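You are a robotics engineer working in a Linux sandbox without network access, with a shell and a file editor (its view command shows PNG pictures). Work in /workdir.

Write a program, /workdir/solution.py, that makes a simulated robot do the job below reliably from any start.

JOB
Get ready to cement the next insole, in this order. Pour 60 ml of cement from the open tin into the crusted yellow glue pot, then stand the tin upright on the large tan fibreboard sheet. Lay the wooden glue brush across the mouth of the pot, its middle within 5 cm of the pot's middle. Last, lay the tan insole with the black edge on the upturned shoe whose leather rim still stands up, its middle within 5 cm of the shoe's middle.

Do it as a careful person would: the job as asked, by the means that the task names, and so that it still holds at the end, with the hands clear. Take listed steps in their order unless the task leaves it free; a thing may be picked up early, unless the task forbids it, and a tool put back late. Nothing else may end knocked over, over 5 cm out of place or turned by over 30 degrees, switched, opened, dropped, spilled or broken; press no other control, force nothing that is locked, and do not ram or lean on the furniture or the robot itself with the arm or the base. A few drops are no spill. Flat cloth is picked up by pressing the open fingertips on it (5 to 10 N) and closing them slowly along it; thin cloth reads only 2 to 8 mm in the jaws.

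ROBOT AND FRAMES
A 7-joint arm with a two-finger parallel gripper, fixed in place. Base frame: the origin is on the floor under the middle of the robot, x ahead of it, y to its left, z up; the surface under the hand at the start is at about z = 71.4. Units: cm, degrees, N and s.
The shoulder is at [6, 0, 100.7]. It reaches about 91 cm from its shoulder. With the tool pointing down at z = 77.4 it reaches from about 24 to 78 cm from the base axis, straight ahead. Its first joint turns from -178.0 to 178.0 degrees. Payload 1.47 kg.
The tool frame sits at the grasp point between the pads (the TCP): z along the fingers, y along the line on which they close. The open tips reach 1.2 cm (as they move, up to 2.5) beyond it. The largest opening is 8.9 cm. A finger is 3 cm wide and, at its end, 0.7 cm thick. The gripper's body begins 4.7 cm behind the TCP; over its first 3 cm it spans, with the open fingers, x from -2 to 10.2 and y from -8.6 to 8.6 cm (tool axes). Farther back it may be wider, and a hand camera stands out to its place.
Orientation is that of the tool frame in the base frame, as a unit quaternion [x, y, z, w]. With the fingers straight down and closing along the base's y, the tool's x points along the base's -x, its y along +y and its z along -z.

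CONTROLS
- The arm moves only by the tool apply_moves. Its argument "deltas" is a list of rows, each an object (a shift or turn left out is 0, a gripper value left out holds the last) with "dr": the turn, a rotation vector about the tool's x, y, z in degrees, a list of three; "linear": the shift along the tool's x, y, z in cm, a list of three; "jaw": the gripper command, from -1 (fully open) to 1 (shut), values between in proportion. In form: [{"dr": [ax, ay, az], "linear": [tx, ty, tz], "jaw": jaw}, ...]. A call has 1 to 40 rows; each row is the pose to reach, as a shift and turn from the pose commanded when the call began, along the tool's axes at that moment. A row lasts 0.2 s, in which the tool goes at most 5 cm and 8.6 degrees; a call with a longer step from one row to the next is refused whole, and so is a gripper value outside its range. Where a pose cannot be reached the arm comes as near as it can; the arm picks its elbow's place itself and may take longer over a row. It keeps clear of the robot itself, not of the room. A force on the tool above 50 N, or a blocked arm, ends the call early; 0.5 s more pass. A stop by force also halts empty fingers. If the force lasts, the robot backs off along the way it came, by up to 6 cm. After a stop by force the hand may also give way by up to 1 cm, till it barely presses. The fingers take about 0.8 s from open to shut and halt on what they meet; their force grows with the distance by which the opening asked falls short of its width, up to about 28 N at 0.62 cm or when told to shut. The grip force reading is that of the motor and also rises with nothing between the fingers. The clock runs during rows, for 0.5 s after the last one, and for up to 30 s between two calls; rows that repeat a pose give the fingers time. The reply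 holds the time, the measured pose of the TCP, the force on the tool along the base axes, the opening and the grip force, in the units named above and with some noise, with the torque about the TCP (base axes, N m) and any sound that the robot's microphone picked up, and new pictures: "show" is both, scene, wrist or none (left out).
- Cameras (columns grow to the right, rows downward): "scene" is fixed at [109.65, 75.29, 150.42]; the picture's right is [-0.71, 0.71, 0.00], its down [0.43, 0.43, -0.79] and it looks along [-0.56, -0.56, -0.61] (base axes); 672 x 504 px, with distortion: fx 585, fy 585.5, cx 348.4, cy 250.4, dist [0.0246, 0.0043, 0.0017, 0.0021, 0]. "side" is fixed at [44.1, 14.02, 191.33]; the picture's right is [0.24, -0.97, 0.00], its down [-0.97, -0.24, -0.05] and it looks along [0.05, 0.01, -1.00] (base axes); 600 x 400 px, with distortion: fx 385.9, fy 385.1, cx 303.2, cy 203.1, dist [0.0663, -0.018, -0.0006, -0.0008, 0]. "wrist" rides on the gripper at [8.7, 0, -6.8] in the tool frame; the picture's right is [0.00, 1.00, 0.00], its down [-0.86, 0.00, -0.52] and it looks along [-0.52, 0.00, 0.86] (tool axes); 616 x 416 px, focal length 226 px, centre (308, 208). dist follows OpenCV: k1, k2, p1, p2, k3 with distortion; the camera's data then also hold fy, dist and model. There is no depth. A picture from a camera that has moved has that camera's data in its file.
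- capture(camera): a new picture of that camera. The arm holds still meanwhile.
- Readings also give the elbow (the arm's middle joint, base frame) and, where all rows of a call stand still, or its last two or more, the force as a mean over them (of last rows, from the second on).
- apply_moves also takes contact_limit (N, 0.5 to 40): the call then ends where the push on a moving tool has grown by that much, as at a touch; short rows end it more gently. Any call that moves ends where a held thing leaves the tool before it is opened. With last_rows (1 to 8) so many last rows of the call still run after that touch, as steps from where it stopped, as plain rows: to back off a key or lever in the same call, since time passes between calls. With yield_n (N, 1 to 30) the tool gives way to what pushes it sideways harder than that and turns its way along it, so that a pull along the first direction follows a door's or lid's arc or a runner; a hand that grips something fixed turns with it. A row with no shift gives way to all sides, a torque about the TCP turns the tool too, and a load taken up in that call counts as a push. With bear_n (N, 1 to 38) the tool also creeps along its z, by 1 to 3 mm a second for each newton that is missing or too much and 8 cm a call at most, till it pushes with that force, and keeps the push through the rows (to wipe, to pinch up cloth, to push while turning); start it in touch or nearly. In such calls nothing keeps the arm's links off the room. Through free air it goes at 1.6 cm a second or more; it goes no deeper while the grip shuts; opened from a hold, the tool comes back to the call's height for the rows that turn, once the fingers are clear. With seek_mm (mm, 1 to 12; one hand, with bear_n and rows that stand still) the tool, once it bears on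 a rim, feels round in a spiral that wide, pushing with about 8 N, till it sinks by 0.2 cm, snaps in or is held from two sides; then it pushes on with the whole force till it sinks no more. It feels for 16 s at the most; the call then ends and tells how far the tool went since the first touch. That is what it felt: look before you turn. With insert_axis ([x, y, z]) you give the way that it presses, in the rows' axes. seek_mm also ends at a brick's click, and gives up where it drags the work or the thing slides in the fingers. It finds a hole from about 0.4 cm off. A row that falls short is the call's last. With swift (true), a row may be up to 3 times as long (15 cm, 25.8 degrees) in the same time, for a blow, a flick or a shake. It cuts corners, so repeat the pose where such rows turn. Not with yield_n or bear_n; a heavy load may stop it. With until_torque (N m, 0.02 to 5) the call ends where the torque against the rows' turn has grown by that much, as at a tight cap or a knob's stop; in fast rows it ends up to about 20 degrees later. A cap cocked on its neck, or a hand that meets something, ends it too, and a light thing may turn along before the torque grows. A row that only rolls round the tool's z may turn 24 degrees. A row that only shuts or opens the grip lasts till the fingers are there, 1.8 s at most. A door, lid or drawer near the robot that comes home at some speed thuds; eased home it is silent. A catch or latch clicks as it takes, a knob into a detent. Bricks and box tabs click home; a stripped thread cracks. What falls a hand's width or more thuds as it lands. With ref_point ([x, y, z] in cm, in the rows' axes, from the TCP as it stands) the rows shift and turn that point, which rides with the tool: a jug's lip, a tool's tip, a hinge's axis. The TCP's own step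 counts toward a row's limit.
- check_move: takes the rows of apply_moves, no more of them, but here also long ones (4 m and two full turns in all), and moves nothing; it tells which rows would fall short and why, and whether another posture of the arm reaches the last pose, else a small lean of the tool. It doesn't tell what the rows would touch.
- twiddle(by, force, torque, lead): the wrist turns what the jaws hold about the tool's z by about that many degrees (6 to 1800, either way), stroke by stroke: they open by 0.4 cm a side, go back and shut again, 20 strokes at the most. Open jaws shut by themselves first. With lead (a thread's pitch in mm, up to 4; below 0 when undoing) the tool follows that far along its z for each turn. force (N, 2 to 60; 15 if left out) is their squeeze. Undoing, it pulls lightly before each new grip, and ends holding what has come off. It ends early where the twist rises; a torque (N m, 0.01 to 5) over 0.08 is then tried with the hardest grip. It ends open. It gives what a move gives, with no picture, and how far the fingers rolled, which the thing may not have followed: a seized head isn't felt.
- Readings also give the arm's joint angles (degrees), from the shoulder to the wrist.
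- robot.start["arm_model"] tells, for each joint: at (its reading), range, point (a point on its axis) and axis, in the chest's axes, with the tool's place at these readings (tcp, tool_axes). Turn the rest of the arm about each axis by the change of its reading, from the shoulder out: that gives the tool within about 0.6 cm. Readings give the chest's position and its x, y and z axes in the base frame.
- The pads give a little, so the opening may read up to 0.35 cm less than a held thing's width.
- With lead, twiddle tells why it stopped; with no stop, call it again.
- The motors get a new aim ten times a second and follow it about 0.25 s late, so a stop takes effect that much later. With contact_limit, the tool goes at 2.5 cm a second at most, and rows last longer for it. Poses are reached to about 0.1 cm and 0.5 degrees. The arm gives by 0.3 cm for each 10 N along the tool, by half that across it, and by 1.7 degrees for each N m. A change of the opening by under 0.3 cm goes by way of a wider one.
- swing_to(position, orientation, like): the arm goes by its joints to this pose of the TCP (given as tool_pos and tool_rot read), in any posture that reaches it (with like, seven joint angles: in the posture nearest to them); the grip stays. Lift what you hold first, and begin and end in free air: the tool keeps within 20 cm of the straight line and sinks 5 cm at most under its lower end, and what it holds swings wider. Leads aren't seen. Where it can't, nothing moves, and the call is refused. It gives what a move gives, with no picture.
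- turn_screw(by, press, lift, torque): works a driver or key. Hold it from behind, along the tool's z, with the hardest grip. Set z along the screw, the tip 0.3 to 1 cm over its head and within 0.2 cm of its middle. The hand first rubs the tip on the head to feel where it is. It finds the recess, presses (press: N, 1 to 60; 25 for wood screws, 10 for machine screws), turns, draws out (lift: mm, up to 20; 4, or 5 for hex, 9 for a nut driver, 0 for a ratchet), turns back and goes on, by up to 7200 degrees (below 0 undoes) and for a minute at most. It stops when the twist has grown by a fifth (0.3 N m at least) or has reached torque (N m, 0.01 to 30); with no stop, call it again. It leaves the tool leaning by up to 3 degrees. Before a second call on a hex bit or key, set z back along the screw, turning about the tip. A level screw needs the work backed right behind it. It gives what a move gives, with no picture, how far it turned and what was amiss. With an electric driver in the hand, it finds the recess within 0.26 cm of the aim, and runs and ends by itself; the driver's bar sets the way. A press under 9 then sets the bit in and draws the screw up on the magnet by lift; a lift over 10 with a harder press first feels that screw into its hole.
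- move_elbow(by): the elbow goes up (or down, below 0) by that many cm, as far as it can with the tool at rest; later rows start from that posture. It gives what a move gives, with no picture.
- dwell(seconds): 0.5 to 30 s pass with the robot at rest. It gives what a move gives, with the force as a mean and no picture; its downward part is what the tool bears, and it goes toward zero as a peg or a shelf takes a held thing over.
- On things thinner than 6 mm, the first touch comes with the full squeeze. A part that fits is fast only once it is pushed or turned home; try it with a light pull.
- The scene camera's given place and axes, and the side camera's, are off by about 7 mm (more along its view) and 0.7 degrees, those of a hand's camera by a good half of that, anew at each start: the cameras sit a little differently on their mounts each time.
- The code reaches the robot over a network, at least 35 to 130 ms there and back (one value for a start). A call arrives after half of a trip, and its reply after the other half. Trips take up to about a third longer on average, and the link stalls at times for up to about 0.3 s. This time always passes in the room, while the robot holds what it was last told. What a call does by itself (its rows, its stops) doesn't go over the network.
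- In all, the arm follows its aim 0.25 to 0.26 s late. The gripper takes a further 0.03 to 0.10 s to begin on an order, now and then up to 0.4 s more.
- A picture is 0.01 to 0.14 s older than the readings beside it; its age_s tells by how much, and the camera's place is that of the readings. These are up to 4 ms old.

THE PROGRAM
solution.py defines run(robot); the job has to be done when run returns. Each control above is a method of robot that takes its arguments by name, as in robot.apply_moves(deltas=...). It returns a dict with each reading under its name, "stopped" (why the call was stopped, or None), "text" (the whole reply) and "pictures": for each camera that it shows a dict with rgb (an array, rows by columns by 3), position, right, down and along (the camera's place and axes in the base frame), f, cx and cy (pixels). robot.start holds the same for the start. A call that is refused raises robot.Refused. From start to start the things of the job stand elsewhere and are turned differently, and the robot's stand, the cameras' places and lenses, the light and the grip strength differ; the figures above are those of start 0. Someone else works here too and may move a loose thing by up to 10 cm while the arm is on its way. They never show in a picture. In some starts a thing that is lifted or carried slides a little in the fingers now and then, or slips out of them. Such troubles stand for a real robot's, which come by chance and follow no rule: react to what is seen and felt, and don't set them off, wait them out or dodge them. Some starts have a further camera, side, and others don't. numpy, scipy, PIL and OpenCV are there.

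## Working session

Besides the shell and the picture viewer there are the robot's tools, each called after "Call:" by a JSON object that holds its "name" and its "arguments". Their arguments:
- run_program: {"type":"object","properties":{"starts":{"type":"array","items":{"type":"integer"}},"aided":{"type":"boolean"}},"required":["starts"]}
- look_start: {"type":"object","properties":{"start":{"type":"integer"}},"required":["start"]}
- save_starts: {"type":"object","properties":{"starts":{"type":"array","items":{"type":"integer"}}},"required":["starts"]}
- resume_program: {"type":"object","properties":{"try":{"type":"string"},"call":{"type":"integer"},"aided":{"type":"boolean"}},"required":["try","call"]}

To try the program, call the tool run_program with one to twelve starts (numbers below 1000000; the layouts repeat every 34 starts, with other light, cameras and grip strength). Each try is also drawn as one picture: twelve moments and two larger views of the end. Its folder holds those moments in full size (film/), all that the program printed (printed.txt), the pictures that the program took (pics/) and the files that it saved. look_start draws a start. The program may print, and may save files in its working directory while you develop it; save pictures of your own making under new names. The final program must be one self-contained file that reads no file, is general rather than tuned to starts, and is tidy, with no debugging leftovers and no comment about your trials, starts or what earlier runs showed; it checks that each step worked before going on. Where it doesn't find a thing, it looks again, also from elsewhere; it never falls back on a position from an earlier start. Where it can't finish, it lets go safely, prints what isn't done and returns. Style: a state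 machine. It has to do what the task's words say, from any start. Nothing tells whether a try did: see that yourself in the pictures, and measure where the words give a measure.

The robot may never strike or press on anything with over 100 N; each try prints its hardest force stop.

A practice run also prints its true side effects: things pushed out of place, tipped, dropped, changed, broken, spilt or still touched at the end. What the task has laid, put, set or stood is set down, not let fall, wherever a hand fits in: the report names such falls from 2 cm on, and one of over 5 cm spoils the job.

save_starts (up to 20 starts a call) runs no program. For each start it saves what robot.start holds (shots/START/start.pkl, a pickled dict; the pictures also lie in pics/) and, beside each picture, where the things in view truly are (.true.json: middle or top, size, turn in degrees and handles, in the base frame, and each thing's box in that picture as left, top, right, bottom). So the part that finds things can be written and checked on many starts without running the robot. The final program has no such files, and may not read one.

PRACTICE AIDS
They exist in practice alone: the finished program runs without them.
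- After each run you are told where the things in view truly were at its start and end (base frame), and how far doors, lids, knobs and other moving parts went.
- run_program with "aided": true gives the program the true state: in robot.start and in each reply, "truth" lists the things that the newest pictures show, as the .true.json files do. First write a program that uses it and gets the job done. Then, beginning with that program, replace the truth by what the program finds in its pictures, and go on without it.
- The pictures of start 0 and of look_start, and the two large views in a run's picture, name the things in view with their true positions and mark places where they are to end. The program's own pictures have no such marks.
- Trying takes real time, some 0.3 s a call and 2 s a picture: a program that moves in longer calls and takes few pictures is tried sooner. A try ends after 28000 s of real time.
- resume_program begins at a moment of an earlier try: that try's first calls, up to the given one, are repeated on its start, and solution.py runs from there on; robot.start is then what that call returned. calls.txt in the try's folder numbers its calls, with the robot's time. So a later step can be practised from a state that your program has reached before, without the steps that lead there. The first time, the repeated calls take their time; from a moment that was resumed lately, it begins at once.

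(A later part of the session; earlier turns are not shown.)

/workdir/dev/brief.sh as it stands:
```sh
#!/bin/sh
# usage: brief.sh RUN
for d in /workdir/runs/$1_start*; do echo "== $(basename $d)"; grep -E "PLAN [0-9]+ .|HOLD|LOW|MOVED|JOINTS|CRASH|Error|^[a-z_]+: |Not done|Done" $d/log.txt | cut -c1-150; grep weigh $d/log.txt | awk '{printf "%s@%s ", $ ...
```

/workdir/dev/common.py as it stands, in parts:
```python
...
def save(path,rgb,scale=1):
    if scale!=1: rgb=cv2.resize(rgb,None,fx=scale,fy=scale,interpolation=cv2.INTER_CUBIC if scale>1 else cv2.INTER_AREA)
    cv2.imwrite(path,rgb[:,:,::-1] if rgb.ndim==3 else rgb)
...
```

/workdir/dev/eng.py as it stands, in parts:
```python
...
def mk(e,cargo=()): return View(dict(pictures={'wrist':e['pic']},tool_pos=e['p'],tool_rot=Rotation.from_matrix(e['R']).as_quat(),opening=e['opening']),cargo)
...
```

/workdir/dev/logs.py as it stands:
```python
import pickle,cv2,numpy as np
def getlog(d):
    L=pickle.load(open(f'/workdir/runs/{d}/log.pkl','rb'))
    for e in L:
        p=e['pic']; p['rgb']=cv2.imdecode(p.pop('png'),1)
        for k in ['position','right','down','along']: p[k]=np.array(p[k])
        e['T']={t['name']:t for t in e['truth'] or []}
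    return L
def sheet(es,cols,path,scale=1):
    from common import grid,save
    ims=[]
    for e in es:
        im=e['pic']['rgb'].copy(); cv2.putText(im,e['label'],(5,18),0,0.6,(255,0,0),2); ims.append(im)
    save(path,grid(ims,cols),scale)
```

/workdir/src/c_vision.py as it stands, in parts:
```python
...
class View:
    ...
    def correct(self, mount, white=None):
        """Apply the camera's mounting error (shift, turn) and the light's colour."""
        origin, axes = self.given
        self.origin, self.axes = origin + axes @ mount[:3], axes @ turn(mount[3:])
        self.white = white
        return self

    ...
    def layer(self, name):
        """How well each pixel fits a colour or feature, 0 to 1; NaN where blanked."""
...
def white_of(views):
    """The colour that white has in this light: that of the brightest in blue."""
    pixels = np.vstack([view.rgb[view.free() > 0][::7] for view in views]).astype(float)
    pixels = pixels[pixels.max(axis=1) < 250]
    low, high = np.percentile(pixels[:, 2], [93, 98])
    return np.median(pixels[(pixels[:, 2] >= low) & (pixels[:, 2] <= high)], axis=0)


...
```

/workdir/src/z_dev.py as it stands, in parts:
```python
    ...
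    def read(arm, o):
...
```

Call:
{"name": "run_program", "arguments": {"starts": [138,139,140,141,142,143,146,151,170,168,179], "aided": true}}

```text
start 138: the program ran to its end; ended at 830 s after 97 calls; force stops 0; side effects: none; picture: runs/024_start138/film.png
truly, at the start (base frame, cm): cement tin middle [45.8, -19.1, 77.5], turned 113.0 degrees; yellow glue pot middle [47.5, 38.3, 75.3], turned -120.0 degrees; tan fibreboard sheet middle [49.5, 55.6, 72.1], turned -90.0 degrees; glue brush middle [40.9, 4.4, 72.4], turned -90.0 degrees; leather-backed tan insole middle [56.6, 10.0, 75.3], turned -75.0 degrees; cemented black shoe middle [80.0, -7.0, 78.4], turned 90.0 degrees; red wire end middle [43.5, 31.1, 72.1], turned -90.0 degrees; blue lighter middle [46.8, 26.5, 72.5], turned -70.0 degrees; clear plastic bag middle [53.9, 32.2, 73.2]; lighter button middle [47.4, 23.1, 72.6], slid to -0.0 (shut 0.0, open 0.4); bent red copper wire middle [50.4, 19.5, 72.3], turned -89.0 degrees; taupe leather offcut middle [63.0, 37.6, 72.2], turned -90.0 degrees; black 28 cm right-foot rubber sole middle [60.5, 15.2, 74.6], turned -36.0 degrees; curved fibreboard strip middle [45.3, 10.4, 72.2], turned -90.0 degrees; black 28 cm right-foot rubber sole middle [61.6, 17.5, 73.0], turned -34.0 degrees; pink foam offcut middle [66.6, 37.7, 72.1], turned -90.0 degrees
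truly, at the end (base frame, cm): cement tin middle [49.5, 55.4, 77.7], turned 10.0 degrees; yellow glue pot middle [47.5, 38.3, 75.3], turned -120.0 degrees; tan fibreboard sheet middle [49.5, 55.6, 72.1], turned -90.0 degrees; glue brush middle [46.7, 39.4, 79.0], turned -52.0 degrees; leather-backed tan insole middle [80.4, -6.7, 84.9], turned 89.0 degrees; cemented black shoe middle [80.0, -7.0, 78.4], turned 90.0 degrees; cemented shoe right side margin middle [76.1, -1.9, 83.8], turned to 72.0 degrees (shut 0.0, open 72.0); cemented shoe right waist margin middle [77.6, -8.9, 83.6], turned to 71.7 degrees (shut 0.0, open 72.0); cemented shoe right toe margin middle [76.7, 4.0, 83.9], turned to 72.0 degrees (shut 0.0, open 72.0); cemented shoe right quarter margin middle [77.2, -15.4, 83.6], turned to 72.0 degrees (shut 0.0, open 72.0); cemented shoe left waist margin middle [83.3, -8.9, 83.6], turned to 72.0 degrees (shut 0.0, open 72.0); cemented shoe left side margin middle [84.2, -1.9, 83.8], turned to 72.1 degrees (shut 0.0, open 72.0); cemented shoe right heel corner margin middle [77.6, -19.5, 83.6], turned to 72.0 degrees (shut 0.0, open 72.0); cemented shoe toe tip margin middle [79.7, 6.9, 83.9], turned to 72.0 degrees (shut 0.0, open 72.0); cemented shoe left quarter margin middle [83.0, -15.4, 83.6], turned to 71.8 degrees (shut 0.0, open 72.0); cemented shoe heel back margin middle [80.0, -21.0, 83.6], turned to 72.0 degrees (shut 0.0, open 72.0)
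truly, parts that move: lighter button slides from 0 (shut) to 4 (open) mm: -0 at the start, -0 to -0 on the way, -0 at the end; cemented shoe right side margin turns from 0 (shut) to 72 (open) degrees: 72 at the start, 72 to 72 on the way, 72 at the end; lasting pincers handle turns from 0 (shut) to 32 (open) degrees: 3.9 at the start, 3.9 to 3.9 on the way, 3.9 at the end; cemented shoe right toe margin turns from 0 (shut) to 72 (open) degrees: 72 at the start, 72 to 72 on the way, 72 at the end; left stove knob turns from 0 (shut) to 150 (open) degrees: 0 at the start, 0 to 0 on the way, 0 at the end; tack pulling nippers handle turns from 0 (shut) to 32 (open) degrees: 4 at the start, 4 to 4 on the way, 4 at the end; cemented shoe right quarter margin turns from 0 (shut) to 72 (open) degrees: 72 at the start, 72 to 72 on the way, 72 at the end; cemented shoe right heel corner margin turns from 0 (shut) to 72 (open) degrees: 72 at the start, 72 to 72 on the way, 72 at the end

start 139: the program ran to its end; ended at 971 s after 108 calls; force stops 0; side effects: none; picture: runs/024_start139/film.png
truly, at the start (base frame, cm): cement tin middle [50.8, -4.7, 77.5], turned 78.0 degrees; yellow glue pot middle [52.5, 48.3, 75.3], turned -120.0 degrees; tan fibreboard sheet middle [54.5, 65.6, 72.1], turned -90.0 degrees; glue brush middle [45.9, 14.4, 72.4], turned -90.0 degrees; leather-backed tan insole middle [61.6, 20.0, 75.3], turned -75.0 degrees; cemented black shoe middle [85.0, 3.0, 78.4], turned 90.0 degrees
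truly, at the end (base frame, cm): cement tin middle [52.0, 62.0, 77.7], turned -38.0 degrees; yellow glue pot middle [52.5, 48.3, 75.3], turned -120.0 degrees; tan fibreboard sheet middle [54.5, 65.6, 72.1], turned -90.0 degrees; glue brush middle [51.6, 49.4, 79.0], turned -50.0 degrees; leather-backed tan insole middle [85.2, 2.8, 84.9], turned 88.0 degrees; cemented black shoe middle [85.0, 3.0, 78.4], turned 90.0 degrees; cemented shoe right side margin middle [81.1, 8.1, 83.8], turned to 71.6 degrees (shut 0.0, open 72.0); cemented shoe right waist margin middle [82.6, 1.1, 83.6], turned to 69.8 degrees (shut 0.0, open 72.0); cemented shoe right quarter margin middle [82.2, -5.4, 83.6], turned to 71.4 degrees (shut 0.0, open 72.0); cemented shoe right toe margin middle [81.7, 14.0, 83.9], turned to 72.0 degrees (shut 0.0, open 72.0); cemented shoe left waist margin middle [88.3, 1.1, 83.6], turned to 72.0 degrees (shut 0.0, open 72.0); cemented shoe right heel corner margin middle [82.6, -9.5, 83.6], turned to 72.0 degrees (shut 0.0, open 72.0); cemented shoe left side margin middle [89.1, 8.1, 83.8], turned to 69.7 degrees (shut 0.0, open 72.0); cemented shoe left quarter margin middle [88.0, -5.4, 83.6], turned to 72.0 degrees (shut 0.0, open 72.0); cemented shoe heel back margin middle [85.0, -11.0, 83.6], turned to 72.0 degrees (shut 0.0, open 72.0); cemented shoe toe tip margin middle [84.7, 16.9, 83.9], turned to 72.0 degrees (shut 0.0, open 72.0)
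truly, parts that move: lighter button slides from 0 (shut) to 4 (open) mm: -0 at the start, -0 to -0 on the way, -0 at the end; lasting pincers handle turns from 0 (shut) to 32 (open) degrees: 3.9 at the start, 3.9 to 3.9 on the way, 3.9 at the end; left stove knob turns from 0 (shut) to 150 (open) degrees: 0 at the start, 0 to 0 on the way, 0 at the end; tack pulling nippers handle turns from 0 (shut) to 32 (open) degrees: 4 at the start, 4 to 4 on the way, 4 at the end; cemented shoe right quarter margin turns from 0 (shut) to 72 (open) degrees: 72 at the start, 71.4 to 72 on the way, 71.4 at the end; cemented shoe right heel corner margin turns from 0 (shut) to 72 (open) degrees: 72 at the start, 72 to 72 on the way, 72 at the end; cemented shoe right waist margin turns from 0 (shut) to 72 (open) degrees: 72 at the start, 69.8 to 72 on the way, 69.8 at the end; cemented shoe right side margin turns from 0 (shut) to 72 (open) degrees: 72 at the start, 71.6 to 72 on the way, 71.6 at the end

start 140: the program ran to its end; ended at 835 s after 97 calls; force stops 0; side effects: none; picture: runs/024_start140/film.png
truly, at the start (base frame, cm): cement tin middle [50.2, -21.7, 77.5], turned -42.0 degrees; yellow glue pot middle [52.5, 38.3, 75.3], turned -120.0 degrees; tan fibreboard sheet middle [54.5, 55.6, 72.1], turned -90.0 degrees; glue brush middle [45.9, 4.4, 72.4], turned -90.0 degrees; leather-backed tan insole middle [61.6, 10.0, 75.3], turned -75.0 degrees; cemented black shoe middle [85.0, -7.0, 78.4], turned 90.0 degrees; fibreboard sliver middle [56.7, -0.1, 72.1], turned -90.0 degrees; fibreboard chip middle [53.1, -6.6, 72.1], turned -90.0 degrees; short fibreboard strip middle [61.7, -0.7, 72.1], turned -90.0 degrees; plain tan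 insole middle [62.9, 10.6, 74.3], turned -102.0 degrees; packet of tacks middle [58.8, 7.0, 72.3], turned -62.0 degrees; curved fibreboard strip middle [50.3, 10.4, 72.2], turned -90.0 degrees; lasting pincers middle [64.7, -11.9, 72.7], turned 82.0 degrees; cemented shoe right side margin middle [81.1, -1.9, 83.8], turned to 72.0 degrees (shut 0.0, open 72.0); cemented shoe right toe margin middle [81.7, 4.0, 83.9], turned to 72.0 degrees (shut 0.0, open 72.0); wide fibreboard strip middle [60.3, 11.7, 72.1], turned -90.0 degrees
truly, at the end (base frame, cm): cement tin middle [54.3, 55.7, 77.7], turned -146.0 degrees; yellow glue pot middle [52.5, 38.3, 75.3], turned -120.0 degrees; tan fibreboard sheet middle [54.5, 55.6, 72.1], turned -90.0 degrees; glue brush middle [52.2, 38.9, 79.0], turned -47.0 degrees; leather-backed tan insole middle [85.4, -6.8, 84.9], turned 89.0 degrees; cemented black shoe middle [85.0, -7.0, 78.4], turned 90.0 degrees; cemented shoe right side margin middle [81.1, -1.9, 83.8], turned to 72.0 degrees (shut 0.0, open 72.0); cemented shoe right waist margin middle [82.6, -8.9, 83.6], turned to 71.1 degrees (shut 0.0, open 72.0); cemented shoe right toe margin middle [81.7, 4.0, 83.9], turned to 72.0 degrees (shut 0.0, open 72.0); cemented shoe right quarter margin middle [82.2, -15.4, 83.6], turned to 72.0 degrees (shut 0.0, open 72.0); cemented shoe left waist margin middle [88.3, -8.9, 83.6], turned to 72.0 degrees (shut 0.0, open 72.0); cemented shoe left side margin middle [89.2, -1.9, 83.8], turned to 72.2 degrees (shut 0.0, open 72.0); cemented shoe right heel corner margin middle [82.6, -19.5, 83.6], turned to 72.0 degrees (shut 0.0, open 72.0); cemented shoe toe tip margin middle [84.7, 6.9, 83.9], turned to 72.0 degrees (shut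 0.0, open 72.0); cemented shoe left toe margin middle [87.8, 4.0, 83.9], turned to 71.7 degrees (shut 0.0, open 72.0); cemented shoe left quarter margin middle [88.0, -15.4, 83.6], turned to 71.7 degrees (shut 0.0, open 72.0)
truly, parts that move: cemented shoe right side margin turns from 0 (shut) to 72 (open) degrees: 72 at the start, 72 to 72 on the way, 72 at the end; cemented shoe right toe margin turns from 0 (shut) to 72 (open) degrees: 72 at the start, 72 to 72 on the way, 72 at the end; lighter button slides from 0 (shut) to 4 (open) mm: -0 at the start, -0 to -0 on the way, -0 at the end; lasting pincers handle turns from 0 (shut) to 32 (open) degrees: 3.9 at the start, 3.9 to 3.9 on the way, 3.9 at the end; left stove knob turns from 0 (shut) to 150 (open) degrees: 0 at the start, 0 to 0 on the way, 0 at the end; tack pulling nippers handle turns from 0 (shut) to 32 (open) degrees: 4 at the start, 4 to 4 on the way, 4 at the end; cemented shoe right heel corner margin turns from 0 (shut) to 72 (open) degrees: 72 at the start, 72 to 72 on the way, 72 at the end; cemented shoe right quarter margin turns from 0 (shut) to 72 (open) degrees: 72 at the start, 72 to 72 on the way, 72 at the end

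start 141: the program ran to its end; ended at 240 s after 54 calls; force stops 0; side effects: none; picture: runs/024_start141/film.png
truly, at the start (base frame, cm): cement tin middle [53.7, -18.0, 77.5], turned 0.0 degrees; yellow glue pot middle [52.5, 43.3, 75.3], turned -120.0 degrees; tan fibreboard sheet middle [54.5, 60.6, 72.1], turned -90.0 degrees; glue brush middle [45.9, 9.4, 72.4], turned -90.0 degrees; leather-backed tan insole middle [61.6, 15.0, 75.3], turned -75.0 degrees; cemented black shoe middle [85.0, -2.0, 78.4], turned 90.0 degrees; left stove knob middle [20.7, -28.9, 81.5], turned to 0.0 degrees (shut 0.0, open 150.0); fibreboard chip middle [53.1, -1.6, 72.1], turned -90.0 degrees; fibreboard sliver middle [56.7, 4.9, 72.1], turned -90.0 degrees; lasting pincers middle [64.7, -6.9, 72.7], turned 82.0 degrees; short fibreboard strip middle [61.7, 4.3, 72.1], turned -90.0 degrees; curved fibreboard strip middle [50.3, 15.4, 72.2], turned -90.0 degrees; lasting pincers handle middle [66.1, -5.7, 72.6], turned to 3.9 degrees (shut 0.0, open 32.0); packet of tacks middle [58.8, 12.0, 72.3], turned -62.0 degrees
truly, at the end (base frame, cm): cement tin middle [53.7, -18.0, 77.5], turned 0.0 degrees; yellow glue pot middle [52.5, 43.3, 75.3], turned -120.0 degrees; tan fibreboard sheet middle [54.5, 60.6, 72.1], turned -90.0 degrees; glue brush middle [45.9, 9.4, 72.4], turned -90.0 degrees; leather-backed tan insole middle [61.6, 15.0, 75.3], turned -75.0 degrees; cemented black shoe middle [85.0, -2.0, 78.4], turned 90.0 degrees; left stove knob middle [20.7, -28.9, 81.5], turned to 0.0 degrees (shut 0.0, open 150.0); taped round magnet middle [50.0, -50.0, 72.8], turned -90.0 degrees; tack pulling nippers middle [58.0, -33.8, 72.7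], turned 95.0 degrees; tack pulling nippers handle middle [59.2, -32.3, 72.6], turned to 4.0 degrees (shut 0.0, open 32.0)
truly, parts that move: left stove knob turns from 0 (shut) to 150 (open) degrees: 0 at the start, 0 to 0 on the way, 0 at the end; lasting pincers handle turns from 0 (shut) to 32 (open) degrees: 3.9 at the start, 3.9 to 3.9 on the way, 3.9 at the end; lighter button slides from 0 (shut) to 4 (open) mm: -0 at the start, -0 to -0 on the way, -0 at the end; cemented shoe right side margin turns from 0 (shut) to 72 (open) degrees: 72 at the start, 72 to 72 on the way, 72 at the end; tack pulling nippers handle turns from 0 (shut) to 32 (open) degrees: 4 at the start, 4 to 4 on the way, 4 at the end; cemented shoe right quarter margin turns from 0 (shut) to 72 (open) degrees: 72 at the start, 72 to 72 on the way, 72 at the end; cemented shoe right waist margin turns from 0 (shut) to 72 (open) degrees: 72 at the start, 72 to 72 on the way, 72 at the end; right stove knob turns from 0 (shut) to 150 (open) degrees: 0 at the start, 0 to 0 on the way, 0 at the end

start 142: the program ran to its end; ended at 853 s after 110 calls; force stops 0; side effects: none; picture: runs/024_start142/film.png
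truly, at the start (base frame, cm): cement tin middle [49.9, -4.9, 77.5], turned -84.0 degrees; yellow glue pot middle [52.5, 48.3, 75.3], turned -120.0 degrees; tan fibreboard sheet middle [54.5, 65.6, 72.1], turned -90.0 degrees; glue brush middle [45.9, 14.4, 72.4], turned -90.0 degrees; leather-backed tan insole middle [61.6, 20.0, 75.3], turned -75.0 degrees; cemented black shoe middle [85.0, 3.0, 78.4], turned 90.0 degrees; red wire end middle [48.5, 41.1, 72.1], turned -90.0 degrees; blue lighter middle [51.8, 36.5, 72.5], turned -70.0 degrees; lighter button middle [52.4, 33.1, 72.6], slid to -0.0 (shut 0.0, open 0.4); curved fibreboard strip middle [50.3, 20.4, 72.2], turned -90.0 degrees; bent red copper wire middle [55.4, 29.5, 72.3], turned -89.0 degrees; clear plastic bag middle [58.9, 42.2, 73.2]; black 28 cm right-foot rubber sole middle [65.5, 25.2, 74.6], turned -36.0 degrees; packet of tacks middle [58.8, 17.0, 72.3], turned -62.0 degrees; wide fibreboard strip middle [60.3, 21.7, 72.1], turned -90.0 degrees; plain tan insole middle [62.9, 20.6, 74.3], turned -102.0 degrees
truly, at the end (base frame, cm): cement tin middle [52.0, 62.1, 77.7], turned 160.0 degrees; yellow glue pot middle [52.5, 48.3, 75.3], turned -120.0 degrees; tan fibreboard sheet middle [54.5, 65.6, 72.1], turned -90.0 degrees; glue brush middle [52.5, 48.7, 79.0], turned -50.0 degrees; leather-backed tan insole middle [85.5, 2.5, 84.9], turned 87.0 degrees; cemented black shoe middle [85.0, 3.0, 78.4], turned 90.0 degrees; cemented shoe right side margin middle [81.1, 8.1, 83.8], turned to 72.0 degrees (shut 0.0, open 72.0); cemented shoe right waist margin middle [82.6, 1.1, 83.6], turned to 71.6 degrees (shut 0.0, open 72.0); cemented shoe right quarter margin middle [82.2,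 -5.4, 83.6], turned to 72.0 degrees (shut 0.0, open 72.0); cemented shoe right toe margin middle [81.7, 14.0, 83.9], turned to 72.0 degrees (shut 0.0, open 72.0); cemented shoe left waist margin middle [88.3, 1.1, 83.6], turned to 72.0 degrees (shut 0.0, open 72.0); cemented shoe right heel corner margin middle [82.6, -9.5, 83.6], turned to 71.9 degrees (shut 0.0, open 72.0); cemented shoe left side margin middle [89.2, 8.1, 83.8], turned to 72.3 degrees (shut 0.0, open 72.0); cemented shoe left quarter margin middle [88.0, -5.4, 83.6], turned to 72.0 degrees (shut 0.0, open 72.0); cemented shoe heel back margin middle [85.0, -11.0, 83.6], turned to 71.4 degrees (shut 0.0, open 72.0); cemented shoe toe tip margin middle [84.7, 16.9, 83.9], turned to 72.0 degrees (shut 0.0, open 72.0)
truly, parts that move: lighter button slides from 0 (shut) to 4 (open) mm: -0 at the start, -0 to -0 on the way, -0 at the end; lasting pincers handle turns from 0 (shut) to 32 (open) degrees: 3.9 at the start, 3.9 to 3.9 on the way, 3.9 at the end; left stove knob turns from 0 (shut) to 150 (open) degrees: 0 at the start, 0 to 0 on the way, 0 at the end; tack pulling nippers handle turns from 0 (shut) to 32 (open) degrees: 4 at the start, 4 to 4 on the way, 4 at the end; cemented shoe right quarter margin turns from 0 (shut) to 72 (open) degrees: 72 at the start, 72 to 72 on the way, 72 at the end; cemented shoe right heel corner margin turns from 0 (shut) to 72 (open) degrees: 72 at the start, 71.9 to 72 on the way, 71.9 at the end; cemented shoe right waist margin turns from 0 (shut) to 72 (open) degrees: 72 at the start, 71.6 to 72 on the way, 71.6 at the end; cemented shoe right toe margin turns from 0 (shut) to 72 (open) degrees: 72 at the start, 72 to 72 on the way, 72 at the end

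start 143: the program ran to its end; ended at 825 s after 98 calls; force stops 0; side effects: none; picture: runs/024_start143/film.png
truly, at the start (base frame, cm): cement tin middle [50.5, -13.2, 77.5], turned 152.0 degrees; yellow glue pot middle [52.5, 43.3, 75.3], turned -120.0 degrees; tan fibreboard sheet middle [54.5, 60.6, 72.1], turned -90.0 degrees; glue brush middle [45.9, 9.4, 72.4], turned -90.0 degrees; leather-backed tan insole middle [61.6, 15.0, 75.3], turned -75.0 degrees; cemented black shoe middle [85.0, -2.0, 78.4], turned 90.0 degrees; red wire end middle [48.5, 36.1, 72.1], turned -90.0 degrees; blue lighter middle [51.8, 31.5, 72.5], turned -70.0 degrees; lighter button middle [52.4, 28.1, 72.6], slid to -0.0 (shut 0.0, open 0.4); clear plastic bag middle [58.9, 37.2, 73.2]
truly, at the end (base frame, cm): cement tin middle [52.4, 58.2, 77.7], turned 44.0 degrees; yellow glue pot middle [52.5, 43.3, 75.3], turned -120.0 degrees; tan fibreboard sheet middle [54.5, 60.6, 72.1], turned -90.0 degrees; glue brush middle [51.7, 44.2, 79.0], turned -53.0 degrees; leather-backed tan insole middle [85.2, -2.3, 84.9], turned 87.0 degrees; cemented black shoe middle [85.0, -2.0, 78.4], turned 90.0 degrees; cemented shoe right side margin middle [81.1, 3.1, 83.8], turned to 74.5 degrees (shut 0.0, open 72.0); cemented shoe right waist margin middle [82.7, -3.9, 83.6], turned to 66.5 degrees (shut 0.0, open 72.0); cemented shoe right quarter margin middle [82.2, -10.4, 83.6], turned to 72.0 degrees (shut 0.0, open 72.0); cemented shoe right toe margin middle [81.7, 9.0, 83.9], turned to 72.0 degrees (shut 0.0, open 72.0); cemented shoe left waist margin middle [88.3, -3.9, 83.6], turned to 72.0 degrees (shut 0.0, open 72.0); cemented shoe right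 heel corner margin middle [82.6, -14.5, 83.6], turned to 71.1 degrees (shut 0.0, open 72.0); cemented shoe left side margin middle [89.1, 3.1, 83.8], turned to 69.3 degrees (shut 0.0, open 72.0); cemented shoe left quarter margin middle [88.0, -10.4, 83.6], turned to 72.0 degrees (shut 0.0, open 72.0); cemented shoe toe tip margin middle [84.7, 11.9, 83.9], turned to 72.0 degrees (shut 0.0, open 72.0); cemented shoe heel back margin middle [85.0, -16.0, 83.6], turned to 72.0 degrees (shut 0.0, open 72.0)
truly, parts that move: lighter button slides from 0 (shut) to 4 (open) mm: -0 at the start, -0 to -0 on the way, -0 at the end; lasting pincers handle turns from 0 (shut) to 32 (open) degrees: 3.9 at the start, 3.7 to 3.9 on the way, 3.7 at the end; left stove knob turns from 0 (shut) to 150 (open) degrees: 0 at the start, 0 to 0 on the way, 0 at the end; cemented shoe right side margin turns from 0 (shut) to 72 (open) degrees: 72 at the start, 70.2 to 74.5 on the way, 74.5 at the end; tack pulling nippers handle turns from 0 (shut) to 32 (open) degrees: 4 at the start, 4 to 4 on the way, 4 at the end; cemented shoe right quarter margin turns from 0 (shut) to 72 (open) degrees: 72 at the start, 72 to 72 on the way, 72 at the end; cemented shoe right heel corner margin turns from 0 (shut) to 72 (open) degrees: 72 at the start, 71.1 to 72 on the way, 71.1 at the end; cemented shoe right waist margin turns from 0 (shut) to 72 (open) degrees: 72 at the start, 66.5 to 72 on the way, 66.5 at the end

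start 146: the program ran to its end; ended at 239 s after 54 calls; force stops 0; side effects: none; picture: runs/024_start146/film.png
truly, at the start (base frame, cm): cement tin middle [44.0, -13.6, 77.6], turned 173.0 degrees; yellow glue pot middle [47.5, 48.3, 75.3], turned -120.0 degrees; tan fibreboard sheet middle [49.5, 65.6, 72.1], turned -90.0 degrees; glue brush middle [40.9, 14.4, 72.4], turned -90.0 degrees; leather-backed tan insole middle [56.6, 20.0, 75.3], turned -75.0 degrees; cemented black shoe middle [80.0, 3.0, 78.4], turned 90.0 degrees; fibreboard chip middle [48.1, 3.4, 72.1], turned -90.0 degrees; left stove knob middle [15.7, -23.9, 81.5], turned to 0.0 degrees (shut 0.0, open 150.0); lasting pincers middle [59.7, -1.9, 72.7], turned 82.0 degrees; lasting pincers handle middle [61.1, -0.7, 72.6], turned to 3.9 degrees (shut 0.0, open 32.0); fibreboard sliver middle [51.7, 9.9, 72.1], turned -90.0 degrees; tack pulling nippers middle [53.0, -28.8, 72.7], turned 95.0 degrees; tack pulling nippers handle middle [54.2, -27.3, 72.6], turned to 4.0 degrees (shut 0.0, open 32.0)
truly, at the end (base frame, cm): cement tin middle [44.0, -13.6, 77.6], turned 173.0 degrees; yellow glue pot middle [47.5, 48.3, 75.3], turned -120.0 degrees; tan fibreboard sheet middle [49.5, 65.6, 72.1], turned -90.0 degrees; glue brush middle [40.9, 14.4, 72.4], turned -90.0 degrees; leather-backed tan insole middle [56.6, 20.0, 75.3], turned -75.0 degrees; cemented black shoe middle [80.0, 3.0, 78.4], turned 90.0 degrees; left stove knob middle [15.7, -23.9, 81.5], turned to 0.0 degrees (shut 0.0, open 150.0); tack pulling nippers middle [53.0, -28.8, 72.7], turned 95.0 degrees; tack pulling nippers handle middle [54.2, -27.3, 72.6], turned to 4.0 degrees (shut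 0.0, open 32.0); taped round magnet middle [45.0, -45.0, 72.8], turned -90.0 degrees; fibreboard chip middle [48.1, 3.4, 72.1], turned -90.0 degrees; green tin cap middle [60.0, -42.0, 72.8], turned -90.0 degrees; lasting hammer middle [69.3, -32.3, 73.7], turned -82.0 degrees; lasting pincers middle [59.7, -1.9, 72.7], turned 82.0 degrees; lasting pincers handle middle [61.1, -0.7, 72.6], turned to 3.9 degrees (shut 0.0, open 32.0)
truly, parts that move: left stove knob turns from 0 (shut) to 150 (open) degrees: 0 at the start, 0 to 0 on the way, 0 at the end; lasting pincers handle turns from 0 (shut) to 32 (open) degrees: 3.9 at the start, 3.9 to 3.9 on the way, 3.9 at the end; tack pulling nippers handle turns from 0 (shut) to 32 (open) degrees: 4 at the start, 4 to 4 on the way, 4 at the end; cemented shoe right quarter margin turns from 0 (shut) to 72 (open) degrees: 72 at the start, 72 to 72 on the way, 72 at the end; cemented shoe right heel corner margin turns from 0 (shut) to 72 (open) degrees: 72 at the start, 72 to 72 on the way, 72 at the end; lighter button slides from 0 (shut) to 4 (open) mm: -0 at the start, -0 to -0 on the way, -0 at the end; cemented shoe right side margin turns from 0 (shut) to 72 (open) degrees: 72 at the start, 72 to 72 on the way, 72 at the end; cemented shoe right waist margin turns from 0 (shut) to 72 (open) degrees: 72 at the start, 72 to 72 on the way, 72 at the end

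start 151: the program ran to its end; ended at 871 s after 114 calls; force stops 0; side effects: none; picture: runs/024_start151/film.png
truly, at the start (base frame, cm): cement tin middle [51.3, -9.5, 77.5], turned 19.0 degrees; yellow glue pot middle [52.5, 48.3, 75.3], turned -120.0 degrees; tan fibreboard sheet middle [54.5, 65.6, 72.1], turned -90.0 degrees; glue brush middle [45.9, 14.4, 72.4], turned -90.0 degrees; leather-backed tan insole middle [61.6, 20.0, 75.3], turned -75.0 degrees; cemented black shoe middle [85.0, 3.0, 78.4], turned 90.0 degrees; fibreboard chip middle [53.1, 3.4, 72.1], turned -90.0 degrees; fibreboard sliver middle [56.7, 9.9, 72.1], turned -90.0 degrees; curved fibreboard strip middle [50.3, 20.4, 72.2], turned -90.0 degrees
truly, at the end (base frame, cm): cement tin middle [52.1, 62.2, 77.7], turned -104.0 degrees; yellow glue pot middle [52.5, 48.3, 75.3], turned -120.0 degrees; tan fibreboard sheet middle [54.5, 65.6, 72.1], turned -90.0 degrees; glue brush middle [51.8, 49.3, 79.0], turned -48.0 degrees; leather-backed tan insole middle [84.8, 2.6, 84.9], turned 86.0 degrees; cemented black shoe middle [85.0, 3.0, 78.4], turned 90.0 degrees; cemented shoe right side margin middle [81.2, 8.1, 83.8], turned to 69.0 degrees (shut 0.0, open 72.0); cemented shoe right waist margin middle [82.6, 1.1, 83.6], turned to 71.8 degrees (shut 0.0, open 72.0); cemented shoe right quarter margin middle [82.2, -5.4, 83.6], turned to 72.0 degrees (shut 0.0, open 72.0); cemented shoe right toe margin middle [81.7, 14.0, 83.9], turned to 72.0 degrees (shut 0.0, open 72.0); cemented shoe left waist margin middle [88.3, 1.1, 83.6], turned to 72.0 degrees (shut 0.0, open 72.0); cemented shoe right heel corner margin middle [82.6, -9.5, 83.6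], turned to 71.2 degrees (shut 0.0, open 72.0); cemented shoe left side margin middle [89.2, 8.1, 83.8], turned to 72.1 degrees (shut 0.0, open 72.0); cemented shoe left quarter margin middle [88.0, -5.4, 83.6], turned to 72.0 degrees (shut 0.0, open 72.0); cemented shoe heel back margin middle [85.0, -11.0, 83.6], turned to 72.0 degrees (shut 0.0, open 72.0); cemented shoe toe tip margin middle [84.7, 16.9, 83.9], turned to 72.0 degrees (shut 0.0, open 72.0)
truly, parts that move: lasting pincers handle turns from 0 (shut) to 32 (open) degrees: 3.9 at the start, 3.9 to 3.9 on the way, 3.9 at the end; left stove knob turns from 0 (shut) to 150 (open) degrees: 0 at the start, 0 to 0 on the way, 0 at the end; lighter button slides from 0 (shut) to 4 (open) mm: -0 at the start, -0 to -0 on the way, -0 at the end; cemented shoe right quarter margin turns from 0 (shut) to 72 (open) degrees: 72 at the start, 72 to 72 on the way, 72 at the end; tack pulling nippers handle turns from 0 (shut) to 32 (open) degrees: 4 at the start, 4 to 4 on the way, 4 at the end; cemented shoe right heel corner margin turns from 0 (shut) to 72 (open) degrees: 72 at the start, 71.2 to 72 on the way, 71.2 at the end; cemented shoe right waist margin turns from 0 (shut) to 72 (open) degrees: 72 at the start, 71.8 to 72 on the way, 71.8 at the end; cemented shoe heel back margin turns from 0 (shut) to 72 (open) degrees: 72 at the start, 72 to 72 on the way, 72 at the end

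start 170: the program ran to its end; ended at 827 s after 98 calls; force stops 0; side effects: none; picture: runs/024_start170/film.png
truly, at the start (base frame, cm): cement tin middle [45.3, -17.8, 77.5], turned 23.0 degrees; yellow glue pot middle [47.5, 38.3, 75.3], turned -120.0 degrees; tan fibreboard sheet middle [49.5, 55.6, 72.1], turned -90.0 degrees; glue brush middle [40.9, 4.4, 72.4], turned -90.0 degrees; leather-backed tan insole middle [56.6, 10.0, 75.3], turned -75.0 degrees; cemented black shoe middle [80.0, -7.0, 78.4], turned 90.0 degrees; fibreboard chip middle [48.1, -6.6, 72.1], turned -90.0 degrees; fibreboard sliver middle [51.7, -0.1, 72.1], turned -90.0 degrees; short fibreboard strip middle [56.7, -0.7, 72.1], turned -90.0 degrees; lasting pincers middle [59.7, -11.9, 72.7], turned 82.0 degrees; lasting pincers handle middle [61.1, -10.7, 72.6], turned to 3.9 degrees (shut 0.0, open 32.0); packet of tacks middle [53.8, 7.0, 72.3], turned -62.0 degrees; plain tan insole middle [57.9, 10.6, 74.3], turned -102.0 degrees; curved fibreboard strip middle [45.3, 10.4, 72.2], turned -90.0 degrees; cemented shoe right side margin middle [76.1, -1.9, 83.8], turned to 72.0 degrees (shut 0.0, open 72.0); cemented shoe right waist margin middle [77.6, -8.9, 83.6], turned to 72.0 degrees (shut 0.0, open 72.0)
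truly, at the end (base frame, cm): cement tin middle [49.7, 55.3, 77.7], turned -79.0 degrees; yellow glue pot middle [47.5, 38.3, 75.3], turned -120.0 degrees; tan fibreboard sheet middle [49.5, 55.6, 72.1], turned -90.0 degrees; glue brush middle [46.9, 38.9, 79.0], turned -48.0 degrees; leather-backed tan insole middle [80.3, -6.7, 84.9], turned 89.0 degrees; cemented black shoe middle [80.0, -7.0, 78.4], turned 90.0 degrees; cemented shoe right side margin middle [76.1, -1.9, 83.8], turned to 71.2 degrees (shut 0.0, open 72.0); cemented shoe right waist margin middle [77.6, -8.9, 83.6], turned to 69.8 degrees (shut 0.0, open 72.0); cemented shoe right toe margin middle [76.7, 4.0, 83.9], turned to 72.0 degrees (shut 0.0, open 72.0); cemented shoe right quarter margin middle [77.2, -15.4, 83.6], turned to 71.8 degrees (shut 0.0, open 72.0); cemented shoe left waist margin middle [83.3, -8.9, 83.6], turned to 72.0 degrees (shut 0.0, open 72.0); cemented shoe left side margin middle [84.1, -1.9, 83.8], turned to 70.1 degrees (shut 0.0, open 72.0); cemented shoe toe tip margin middle [79.7, 6.9, 83.9], turned to 72.0 degrees (shut 0.0, open 72.0); cemented shoe right heel corner margin middle [77.6, -19.5, 83.6], turned to 72.0 degrees (shut 0.0, open 72.0); cemented shoe left toe margin middle [82.8, 4.0, 83.9], turned to 72.0 degrees (shut 0.0, open 72.0); cemented shoe left quarter margin middle [83.0, -15.4, 83.6], turned to 72.0 degrees (shut 0.0, open 72.0)
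truly, parts that move: lasting pincers handle turns from 0 (shut) to 32 (open) degrees: 3.9 at the start, 3.9 to 3.9 on the way, 3.9 at the end; cemented shoe right side margin turns from 0 (shut) to 72 (open) degrees: 72 at the start, 70.3 to 72 on the way, 71.2 at the end; cemented shoe right waist margin turns from 0 (shut) to 72 (open) degrees: 72 at the start, 69.8 to 72 on the way, 69.8 at the end; lighter button slides from 0 (shut) to 4 (open) mm: -0 at the start, -0 to -0 on the way, -0 at the end; cemented shoe right toe margin turns from 0 (shut) to 72 (open) degrees: 72 at the start, 72 to 72 on the way, 72 at the end; left stove knob turns from 0 (shut) to 150 (open) degrees: 0 at the start, 0 to 0 on the way, 0 at the end; cemented shoe right quarter margin turns from 0 (shut) to 72 (open) degrees: 72 at the start, 71.8 to 72 on the way, 71.8 at the end; tack pulling nippers handle turns from 0 (shut) to 32 (open) degrees: 4 at the start, 4 to 4 on the way, 4 at the end

start 168: the program ran to its end; ended at 681 s after 87 calls; force stops 0; side effects: litter was pushed out of place; litter was pushed out of place; glue brush was dropped, not set down; picture: runs/024_start168/film.png
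truly, at the start (base frame, cm): cement tin middle [47.2, -14.7, 77.5], turned 4.0 degrees; yellow glue pot middle [47.4, 43.3, 75.3], turned -120.0 degrees; tan fibreboard sheet middle [49.5, 60.6, 72.1], turned -90.0 degrees; glue brush middle [40.9, 9.4, 72.4], turned -90.0 degrees; leather-backed tan insole middle [56.6, 15.0, 75.3], turned -75.0 degrees; cemented black shoe middle [80.0, -2.0, 78.4], turned 90.0 degrees; fibreboard chip middle [48.1, -1.6, 72.1], turned -90.0 degrees; fibreboard sliver middle [51.7, 4.9, 72.1], turned -90.0 degrees; curved fibreboard strip middle [45.3, 15.4, 72.2], turned -90.0 degrees; short fibreboard strip middle [56.7, 4.3, 72.1], turned -90.0 degrees; packet of tacks middle [53.8, 12.0, 72.3], turned -62.0 degrees; plain tan insole middle [57.9, 15.7, 74.3], turned -102.0 degrees
truly, at the end (base frame, cm): cement tin middle [49.3, 60.1, 77.7], turned -102.0 degrees; yellow glue pot middle [47.4, 43.3, 75.3], turned -120.0 degrees; tan fibreboard sheet middle [49.5, 60.6, 72.1], turned -90.0 degrees; glue brush middle [18.4, 5.9, 5.0], turned 80.0 degrees; leather-backed tan insole middle [56.6, 15.0, 75.3], turned -75.0 degrees; cemented black shoe middle [80.0, -2.0, 78.4], turned 90.0 degrees; curved fibreboard strip middle [45.3, 15.4, 72.2], turned -90.0 degrees; bent red copper wire middle [50.5, 24.5, 72.3], turned -89.0 degrees; lighter button middle [47.4, 28.1, 72.6], slid to -0.0 (shut 0.0, open 0.4); packet of tacks middle [53.8, 12.0, 72.3], turned -62.0 degrees; fibreboard sliver middle [51.7, 4.9, 72.1], turned -90.0 degrees; plain tan insole middle [57.9, 15.7, 74.3], turned -102.0 degrees; blue lighter middle [46.8, 31.5, 72.5], turned -70.0 degrees; fibreboard chip middle [48.1, -1.6, 72.1], turned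 -90.0 degrees; wide fibreboard strip middle [55.3, 16.8, 72.1], turned -90.0 degrees; black 28 cm right-foot rubber sole middle [60.5, 20.2, 74.6], turned -36.0 degrees
truly, parts that move: lasting pincers handle turns from 0 (shut) to 32 (open) degrees: 3.9 at the start, 3.9 to 3.9 on the way, 3.9 at the end; lighter button slides from 0 (shut) to 4 (open) mm: -0 at the start, -0 to -0 on the way, -0 at the end; cemented shoe right side margin turns from 0 (shut) to 72 (open) degrees: 72 at the start, 72 to 72 on the way, 72 at the end; cemented shoe right waist margin turns from 0 (shut) to 72 (open) degrees: 72 at the start, 72 to 72 on the way, 72 at the end; left stove knob turns from 0 (shut) to 150 (open) degrees: 0 at the start, 0 to 0 on the way, 0 at the end; tack pulling nippers handle turns from 0 (shut) to 32 (open) degrees: 4 at the start, 4 to 4 on the way, 4 at the end; cemented shoe right heel corner margin turns from 0 (shut) to 72 (open) degrees: 72 at the start, 72 to 72 on the way, 72 at the end; cemented shoe right quarter margin turns from 0 (shut) to 72 (open) degrees: 72 at the start, 72 to 72 on the way, 72 at the end

start 179: the program ran to its end; ended at 834 s after 96 calls; force stops 0; side effects: none; picture: runs/024_start179/film.png
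truly, at the start (base frame, cm): cement tin middle [54.3, 9.1, 77.5], turned 10.0 degrees; yellow glue pot middle [13.5, 53.5, 75.3], turned -75.0 degrees; tan fibreboard sheet middle [2.7, 67.3, 72.1], turned -45.0 degrees; glue brush middle [32.9, 24.9, 72.4], turned -45.0 degrees; leather-backed tan insole middle [40.0, 40.1, 75.3], turned -30.0 degrees; cemented black shoe middle [68.5, 44.6, 78.4], turned 135.0 degrees; red wire end middle [15.8, 45.7, 72.1], turned -45.0 degrees; blue lighter middle [21.4, 44.8, 72.5], turned -25.0 degrees; lighter button middle [24.2, 42.8, 72.6], slid to -0.0 (shut 0.0, open 0.4); clear plastic bag middle [22.3, 53.8, 73.2]
truly, at the end (base frame, cm): cement tin middle [3.1, 67.2, 77.7], turned -83.0 degrees; yellow glue pot middle [13.5, 53.5, 75.3], turned -75.0 degrees; tan fibreboard sheet middle [2.7, 67.3, 72.1], turned -45.0 degrees; glue brush middle [12.5, 53.7, 79.0], turned -4.0 degrees; leather-backed tan insole middle [68.6, 45.4, 84.9], turned 134.0 degrees; cemented black shoe middle [68.5, 44.6, 78.4], turned 135.0 degrees; cemented shoe right side margin middle [62.2, 45.4, 83.8], turned to 72.0 degrees (shut 0.0, open 72.0); cemented shoe right waist margin middle [68.2, 41.5, 83.6], turned to 72.4 degrees (shut 0.0, open 72.0); cemented shoe right toe margin middle [58.4, 50.0, 83.9], turned to 72.0 degrees (shut 0.0, open 72.0); cemented shoe right quarter margin middle [72.5, 36.6, 83.6], turned to 72.0 degrees (shut 0.0, open 72.0); cemented shoe left waist margin middle [72.3, 45.6, 83.6], turned to 72.0 degrees (shut 0.0, open 72.0); cemented shoe left side margin middle [67.9, 51.1, 83.8], turned to 72.2 degrees (shut 0.0, open 72.0); cemented shoe toe tip margin middle [58.5, 54.2, 83.9], turned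 to 72.0 degrees (shut 0.0, open 72.0); cemented shoe right heel corner margin middle [75.7, 34.0, 83.6], turned to 72.0 degrees (shut 0.0, open 72.0); cemented shoe heel back margin middle [78.4, 34.7, 83.6], turned to 72.0 degrees (shut 0.0, open 72.0); cemented shoe left heel corner margin middle [79.1, 37.5, 83.6], turned to 72.0 degrees (shut 0.0, open 72.0)
truly, parts that move: lighter button slides from 0 (shut) to 4 (open) mm: -0 at the start, -0 to -0 on the way, -0 at the end; lasting pincers handle turns from 0 (shut) to 32 (open) degrees: 3.9 at the start, 3.9 to 3.9 on the way, 3.9 at the end; cemented shoe right side margin turns from 0 (shut) to 72 (open) degrees: 72 at the start, 72 to 72 on the way, 72 at the end; left stove knob turns from 0 (shut) to 150 (open) degrees: 0 at the start, 0 to 0 on the way, 0 at the end; tack pulling nippers handle turns from 0 (shut) to 32 (open) degrees: 4 at the start, 4 to 4 on the way, 4 at the end; cemented shoe right heel corner margin turns from 0 (shut) to 72 (open) degrees: 72 at the start, 72 to 72 on the way, 72 at the end; cemented shoe right quarter margin turns from 0 (shut) to 72 (open) degrees: 72 at the start, 72 to 72 on the way, 72 at the end; cemented shoe right toe margin turns from 0 (shut) to 72 (open) degrees: 72 at the start, 72 to 72 on the way, 72 at the end
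```

```bash
cd /workdir; dev/brief.sh 024 | grep -v "HOLD .*take_.*/take [0-7]$"; for d in runs/024_*; do echo $(basename $d) $(grep -E "for 6 s|weigh " $d/log.txt | awk '/lean/{printf "[%.2f%+.2f] ", $7, $2-$7} /weigh/{printf "%s ", $2}'); done
```

```text
== 024_start138
Done; about 62 ml were poured.
0.0@79.0 35.5@79.0 55.4@81.0 62.2@80.6 
== 024_start139
Done; about 68 ml were poured.
0.0@79.0 18.5@79.0 34.0@83.0 57.0@86.5 68.0@85.6 
== 024_start140
Done; about 60 ml were poured.
0.0@79.0 25.5@79.0 52.7@83.0 60.0@82.6 
== 024_start141
      search pot fit 0.46 err [-0.1, -0.2, 0.2] yaw 1 LOW 2s
survey: the pot is not to be seen
      search pot fit 0.44 err [-0.1, -0.2, 0.2] yaw 1 LOW 4s
survey: the pot is not to be seen
      search pot fit 0.42 err [-0.2, -0.3, 0.2] yaw 1 LOW 3s
survey: the pot is not to be seen
      search pot fit 0.41 err [-0.1, -0.3, 0.1] yaw 0 LOW 4s
survey: the pot is not to be seen
      search pot fit 0.35 err [0.0, -0.5, 0.1] yaw -2 LOW 4s
survey: the pot is not to be seen
      search pot fit 0.38 err [-0.1, -0.4, 0.2] yaw 0 LOW 3s
survey: the pot is not to be seen
Not done: pour 60 ml of cement into the pot; stand the tin on the fibreboard sheet; lay the brush across the pot; lay the insole on the shoe.

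== 024_start142
take_brush: it slipped out of the fingers
   HOLD 2.4 leather-backed tan insole take_insole/take 10
   HOLD 2.9 leather-backed tan insole lay_insole/approach/travel 10
Done; about 70 ml were poured.
0.0@79.0 28.8@79.0 51.6@82.6 70.1@82.6 
== 024_start143
   HOLD 2.4 leather-backed tan insole take_insole/take 10
   HOLD 2.7 leather-backed tan insole lay_insole 8
Done; about 68 ml were poured.
0.0@79.0 19.9@79.0 53.1@83.0 68.0@82.2 
== 024_start146
      search pot fit 0.44 err [-0.2, -0.1, -0.1] yaw 1 LOW 3s
survey: the pot is not to be seen
      search pot fit 0.45 err [-0.2, 0.0, -0.0] yaw 3 LOW 4s
survey: the pot is not to be seen
      search pot fit 0.45 err [-0.3, -0.1, 0.1] yaw 3 LOW 4s
survey: the pot is not to be seen
      search pot fit 0.44 err [-0.2, -0.2, 0.1] yaw 2 LOW 3s
survey: the pot is not to be seen
      search pot fit 0.40 err [-0.3, -0.4, 0.2] yaw 1 LOW 3s
survey: the pot is not to be seen
      search pot fit 0.44 err [-0.3, -0.3, 0.2] yaw 1 LOW 3s
survey: the pot is not to be seen
Not done: pour 60 ml of cement into the pot; stand the tin on the fibreboard sheet; lay the brush across the pot; lay the insole on the shoe.

== 024_start151
take_tin: it slipped out of the fingers
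   HOLD 13.0 leather-backed tan insole take_insole/take 11
take_insole: it slipped out of the fingers
   HOLD 2.1 leather-backed tan insole take_insole/take 13
   HOLD 2.5 leather-backed tan insole lay_insole/set_down 19
Done; about 67 ml were poured.
0.0@79.0 24.0@79.0 57.4@83.0 66.7@82.0 
== 024_start168
take_brush: it slipped out of the fingers
      search brush fit 0.51 err [32.5, 11.6, 67.5] yaw -128 LOW 0s
      search brush fit 0.51 err [32.6, 11.7, 67.7] yaw -127 LOW 1s
take_brush: the brush is not to be seen
      search brush fit 0.51 err [32.6, 11.7, 67.5] yaw -129 LOW 0s
      search brush fit 0.51 err [32.5, 11.6, 67.8] yaw -128 LOW 1s
take_brush: the brush is not to be seen
      search brush fit 0.51 err [32.3, 11.7, 67.7] yaw -131 LOW 0s
      search brush fit 0.51 err [32.4, 2.6, 67.6] yaw 90 LOW 1s
take_brush: the brush is not to be seen
      search brush fit 0.51 err [32.4, 11.6, 67.6] yaw -131 LOW 0s
      search brush fit 0.51 err [32.5, 11.6, 67.8] yaw -127 LOW 1s
take_brush: the brush is not to be seen
      search brush fit 0.51 err [32.5, 11.7, 67.6] yaw -129 LOW 0s
      search brush fit 0.51 err [32.6, 11.7, 67.7] yaw -127 LOW 1s
take_brush: the brush is not to be seen
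Not done: lay the brush across the pot; lay the insole on the shoe.
0.0@79.0 30.9@79.0 58.1@82.1 
== 024_start170
 286   JOINTS pour [37, 46, -16, 124, -48, -81, -75]
 292   JOINTS pour [37, 46, -16, 124, -48, -81, -75]
 426   JOINTS pour [37, 50, -15, 123, -47, -85, -76]
 432   JOINTS pour [37, 50, -15, 123, -47, -85, -76]
 566   JOINTS pour [36, 49, -15, 123, -47, -84, -76]
 572   JOINTS pour [36, 49, -15, 123, -47, -84, -76]
Done; about 67 ml were poured.
0.0@79.0 29.8@79.0 54.5@82.4 67.4@81.8 
== 024_start179
 430   JOINTS pour [70, 47, -9, 128, -49, -85, -82]
 436   JOINTS pour [70, 47, -9, 128, -49, -85, -82]
 571   JOINTS pour [70, 48, -9, 128, -48, -86, -82]
 577   JOINTS pour [70, 48, -9, 128, -48, -86, -82]
Done; about 66 ml were poured.
0.0@79.0 20.8@79.0 47.8@83.0 66.0@83.5 
024_start138 2.638 [79.00-0.11] 2.323 [81.04+0.01] 2.145 [80.62-0.23] 2.085
024_start139 2.645 [79.00+0.12] 2.480 [83.00-0.04] 2.343 [86.49+0.21] 2.138 [85.62+0.08] 2.040
024_start140 2.627 [79.00+0.36] 2.400 [83.00-0.17] 2.157 [82.60-0.19] 2.092
024_start141
024_start142 2.642 [79.00-0.11] 2.385 [82.57-0.04] 2.183 [82.63+0.12] 2.018
024_start143 2.625 [79.00-0.25] 2.447 [83.00-0.05] 2.152 [82.19-0.04] 2.020
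024_start146
024_start151 2.613 [79.00-0.23] 2.400 [83.00+0.07] 2.103 [82.00-0.21] 2.020
024_start168 2.635 [79.00-0.19] 2.360 [82.09-0.26] 2.117
024_start170 2.635 [79.00+0.25] 2.370 [82.35-0.10] 2.150 [81.80-0.10] 2.035
024_start179 2.640 [79.00-0.06] 2.455 [83.00-0.28] 2.215 [83.46-0.15] 2.052
```

```bash
cd /workdir; cat > dev/t141.py <<'E'
exec(open('/workdir/dev/eng.py').read())
ims=[];lay=[]
for d in ('024_start141','024_start146','024_start143'):
    W=[e for e in getlog(d) if e['label'].endswith('survey')][:7]; S=[mk(e) for e in W]; w=white_of(S)
    print(d,w); v=S[1].correct(np.zeros(6),w)
    ims+= [v.rgb[:300,:460]]+[(np.nan_to_num(v.layer(n))[:300,:460,None]*[255,255,255]).astype(np.uint8) for n in ('cream','cement')]
save('/workdir/out/p141.png',tile(ims,3),1)
E
python3 dev/t141.py; grep -n -A14 "take_brush" runs/024_start168/log.txt | head -24 | cut -c1-150
```

```text
024_start141 [217. 216. 218.]
024_start146 [229. 222. 220.]
024_start143 [195. 200. 205.]
59: 610 #19 take_brush/take/approach/travel [40, -16, -25, 146, -8, 48, -69] 8.83
60-      search brush fit 0.83 err [0.0, -0.0, -0.1] yaw -0  0s
61: 614 #20 take_brush/take [41, 1, -26, 151, 1, 28, -76] 3.67
62-      search brush fit 0.74 err [-0.0, -0.1, 0.0] yaw -0  0s
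63:   STOP take_brush/take stopped in row 8: the force on the tool changed by as much as was aske [ 0.5 -0.5  1. ]
64:   HOLD 80.7 glue brush take_brush/take 0
65:   STOP take_brush/take stopped in row 15: the held thing left the tool; the commanded pose is [-0.8  0.   0.5]
66: 624 #21 take_brush/take [38, -12, -24, 148, -6, 43, -70] 0.0
67:take_brush: it slipped out of the fingers
68: 629 #22 take_brush/take/approach/travel [37, -24, -18, 127, -7, 77, -68] 8.9
69-      search brush fit 0.51 err [32.5, 11.6, 67.5] yaw -128 LOW 0s
70: 632 #23 take_brush/take/approach/find/travel [31, -34, -22, 138, -13, 75, -67] 8.9
71: 634 #24 take_brush/take/approach/find/travel [37, -33, -18, 138, -10, 74, -70] 8.9
72: 637 #25 take_brush/take/approach/find/travel [43, -32, -13, 138, -8, 73, -73] 8.9
73-      search brush fit 0.51 err [32.6, 11.7, 67.7] yaw -127 LOW 1s
74:take_brush: the brush is not to be seen
75: 640 #26 take_brush/take/approach/travel [37, -24, -18, 126, -8, 77, -68] 8.9
76-      search brush fit 0.51 err [32.6, 11.7, 67.5] yaw -129 LOW 0s
77: 643 #27 take_brush/take/approach/find/travel [32, -34, -23, 138, -13, 75, -67] 8.9
78: 645 #28 take_brush/take/approach/find/travel [38, -33, -18, 138, -10, 74, -70] 8.9
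79: 647 #29 take_brush/take/approach/find/travel [44, -32, -13, 138, -8, 74, -73] 8.9
80-      search brush fit 0.51 err [32.5, 11.6, 67.8] yaw -128 LOW 1s
81:take_brush: the brush is not to be seen
82: 651 #30 take_brush/take/approach/travel [37, -24, -18, 126, -8, 77, -68] 8.9
```

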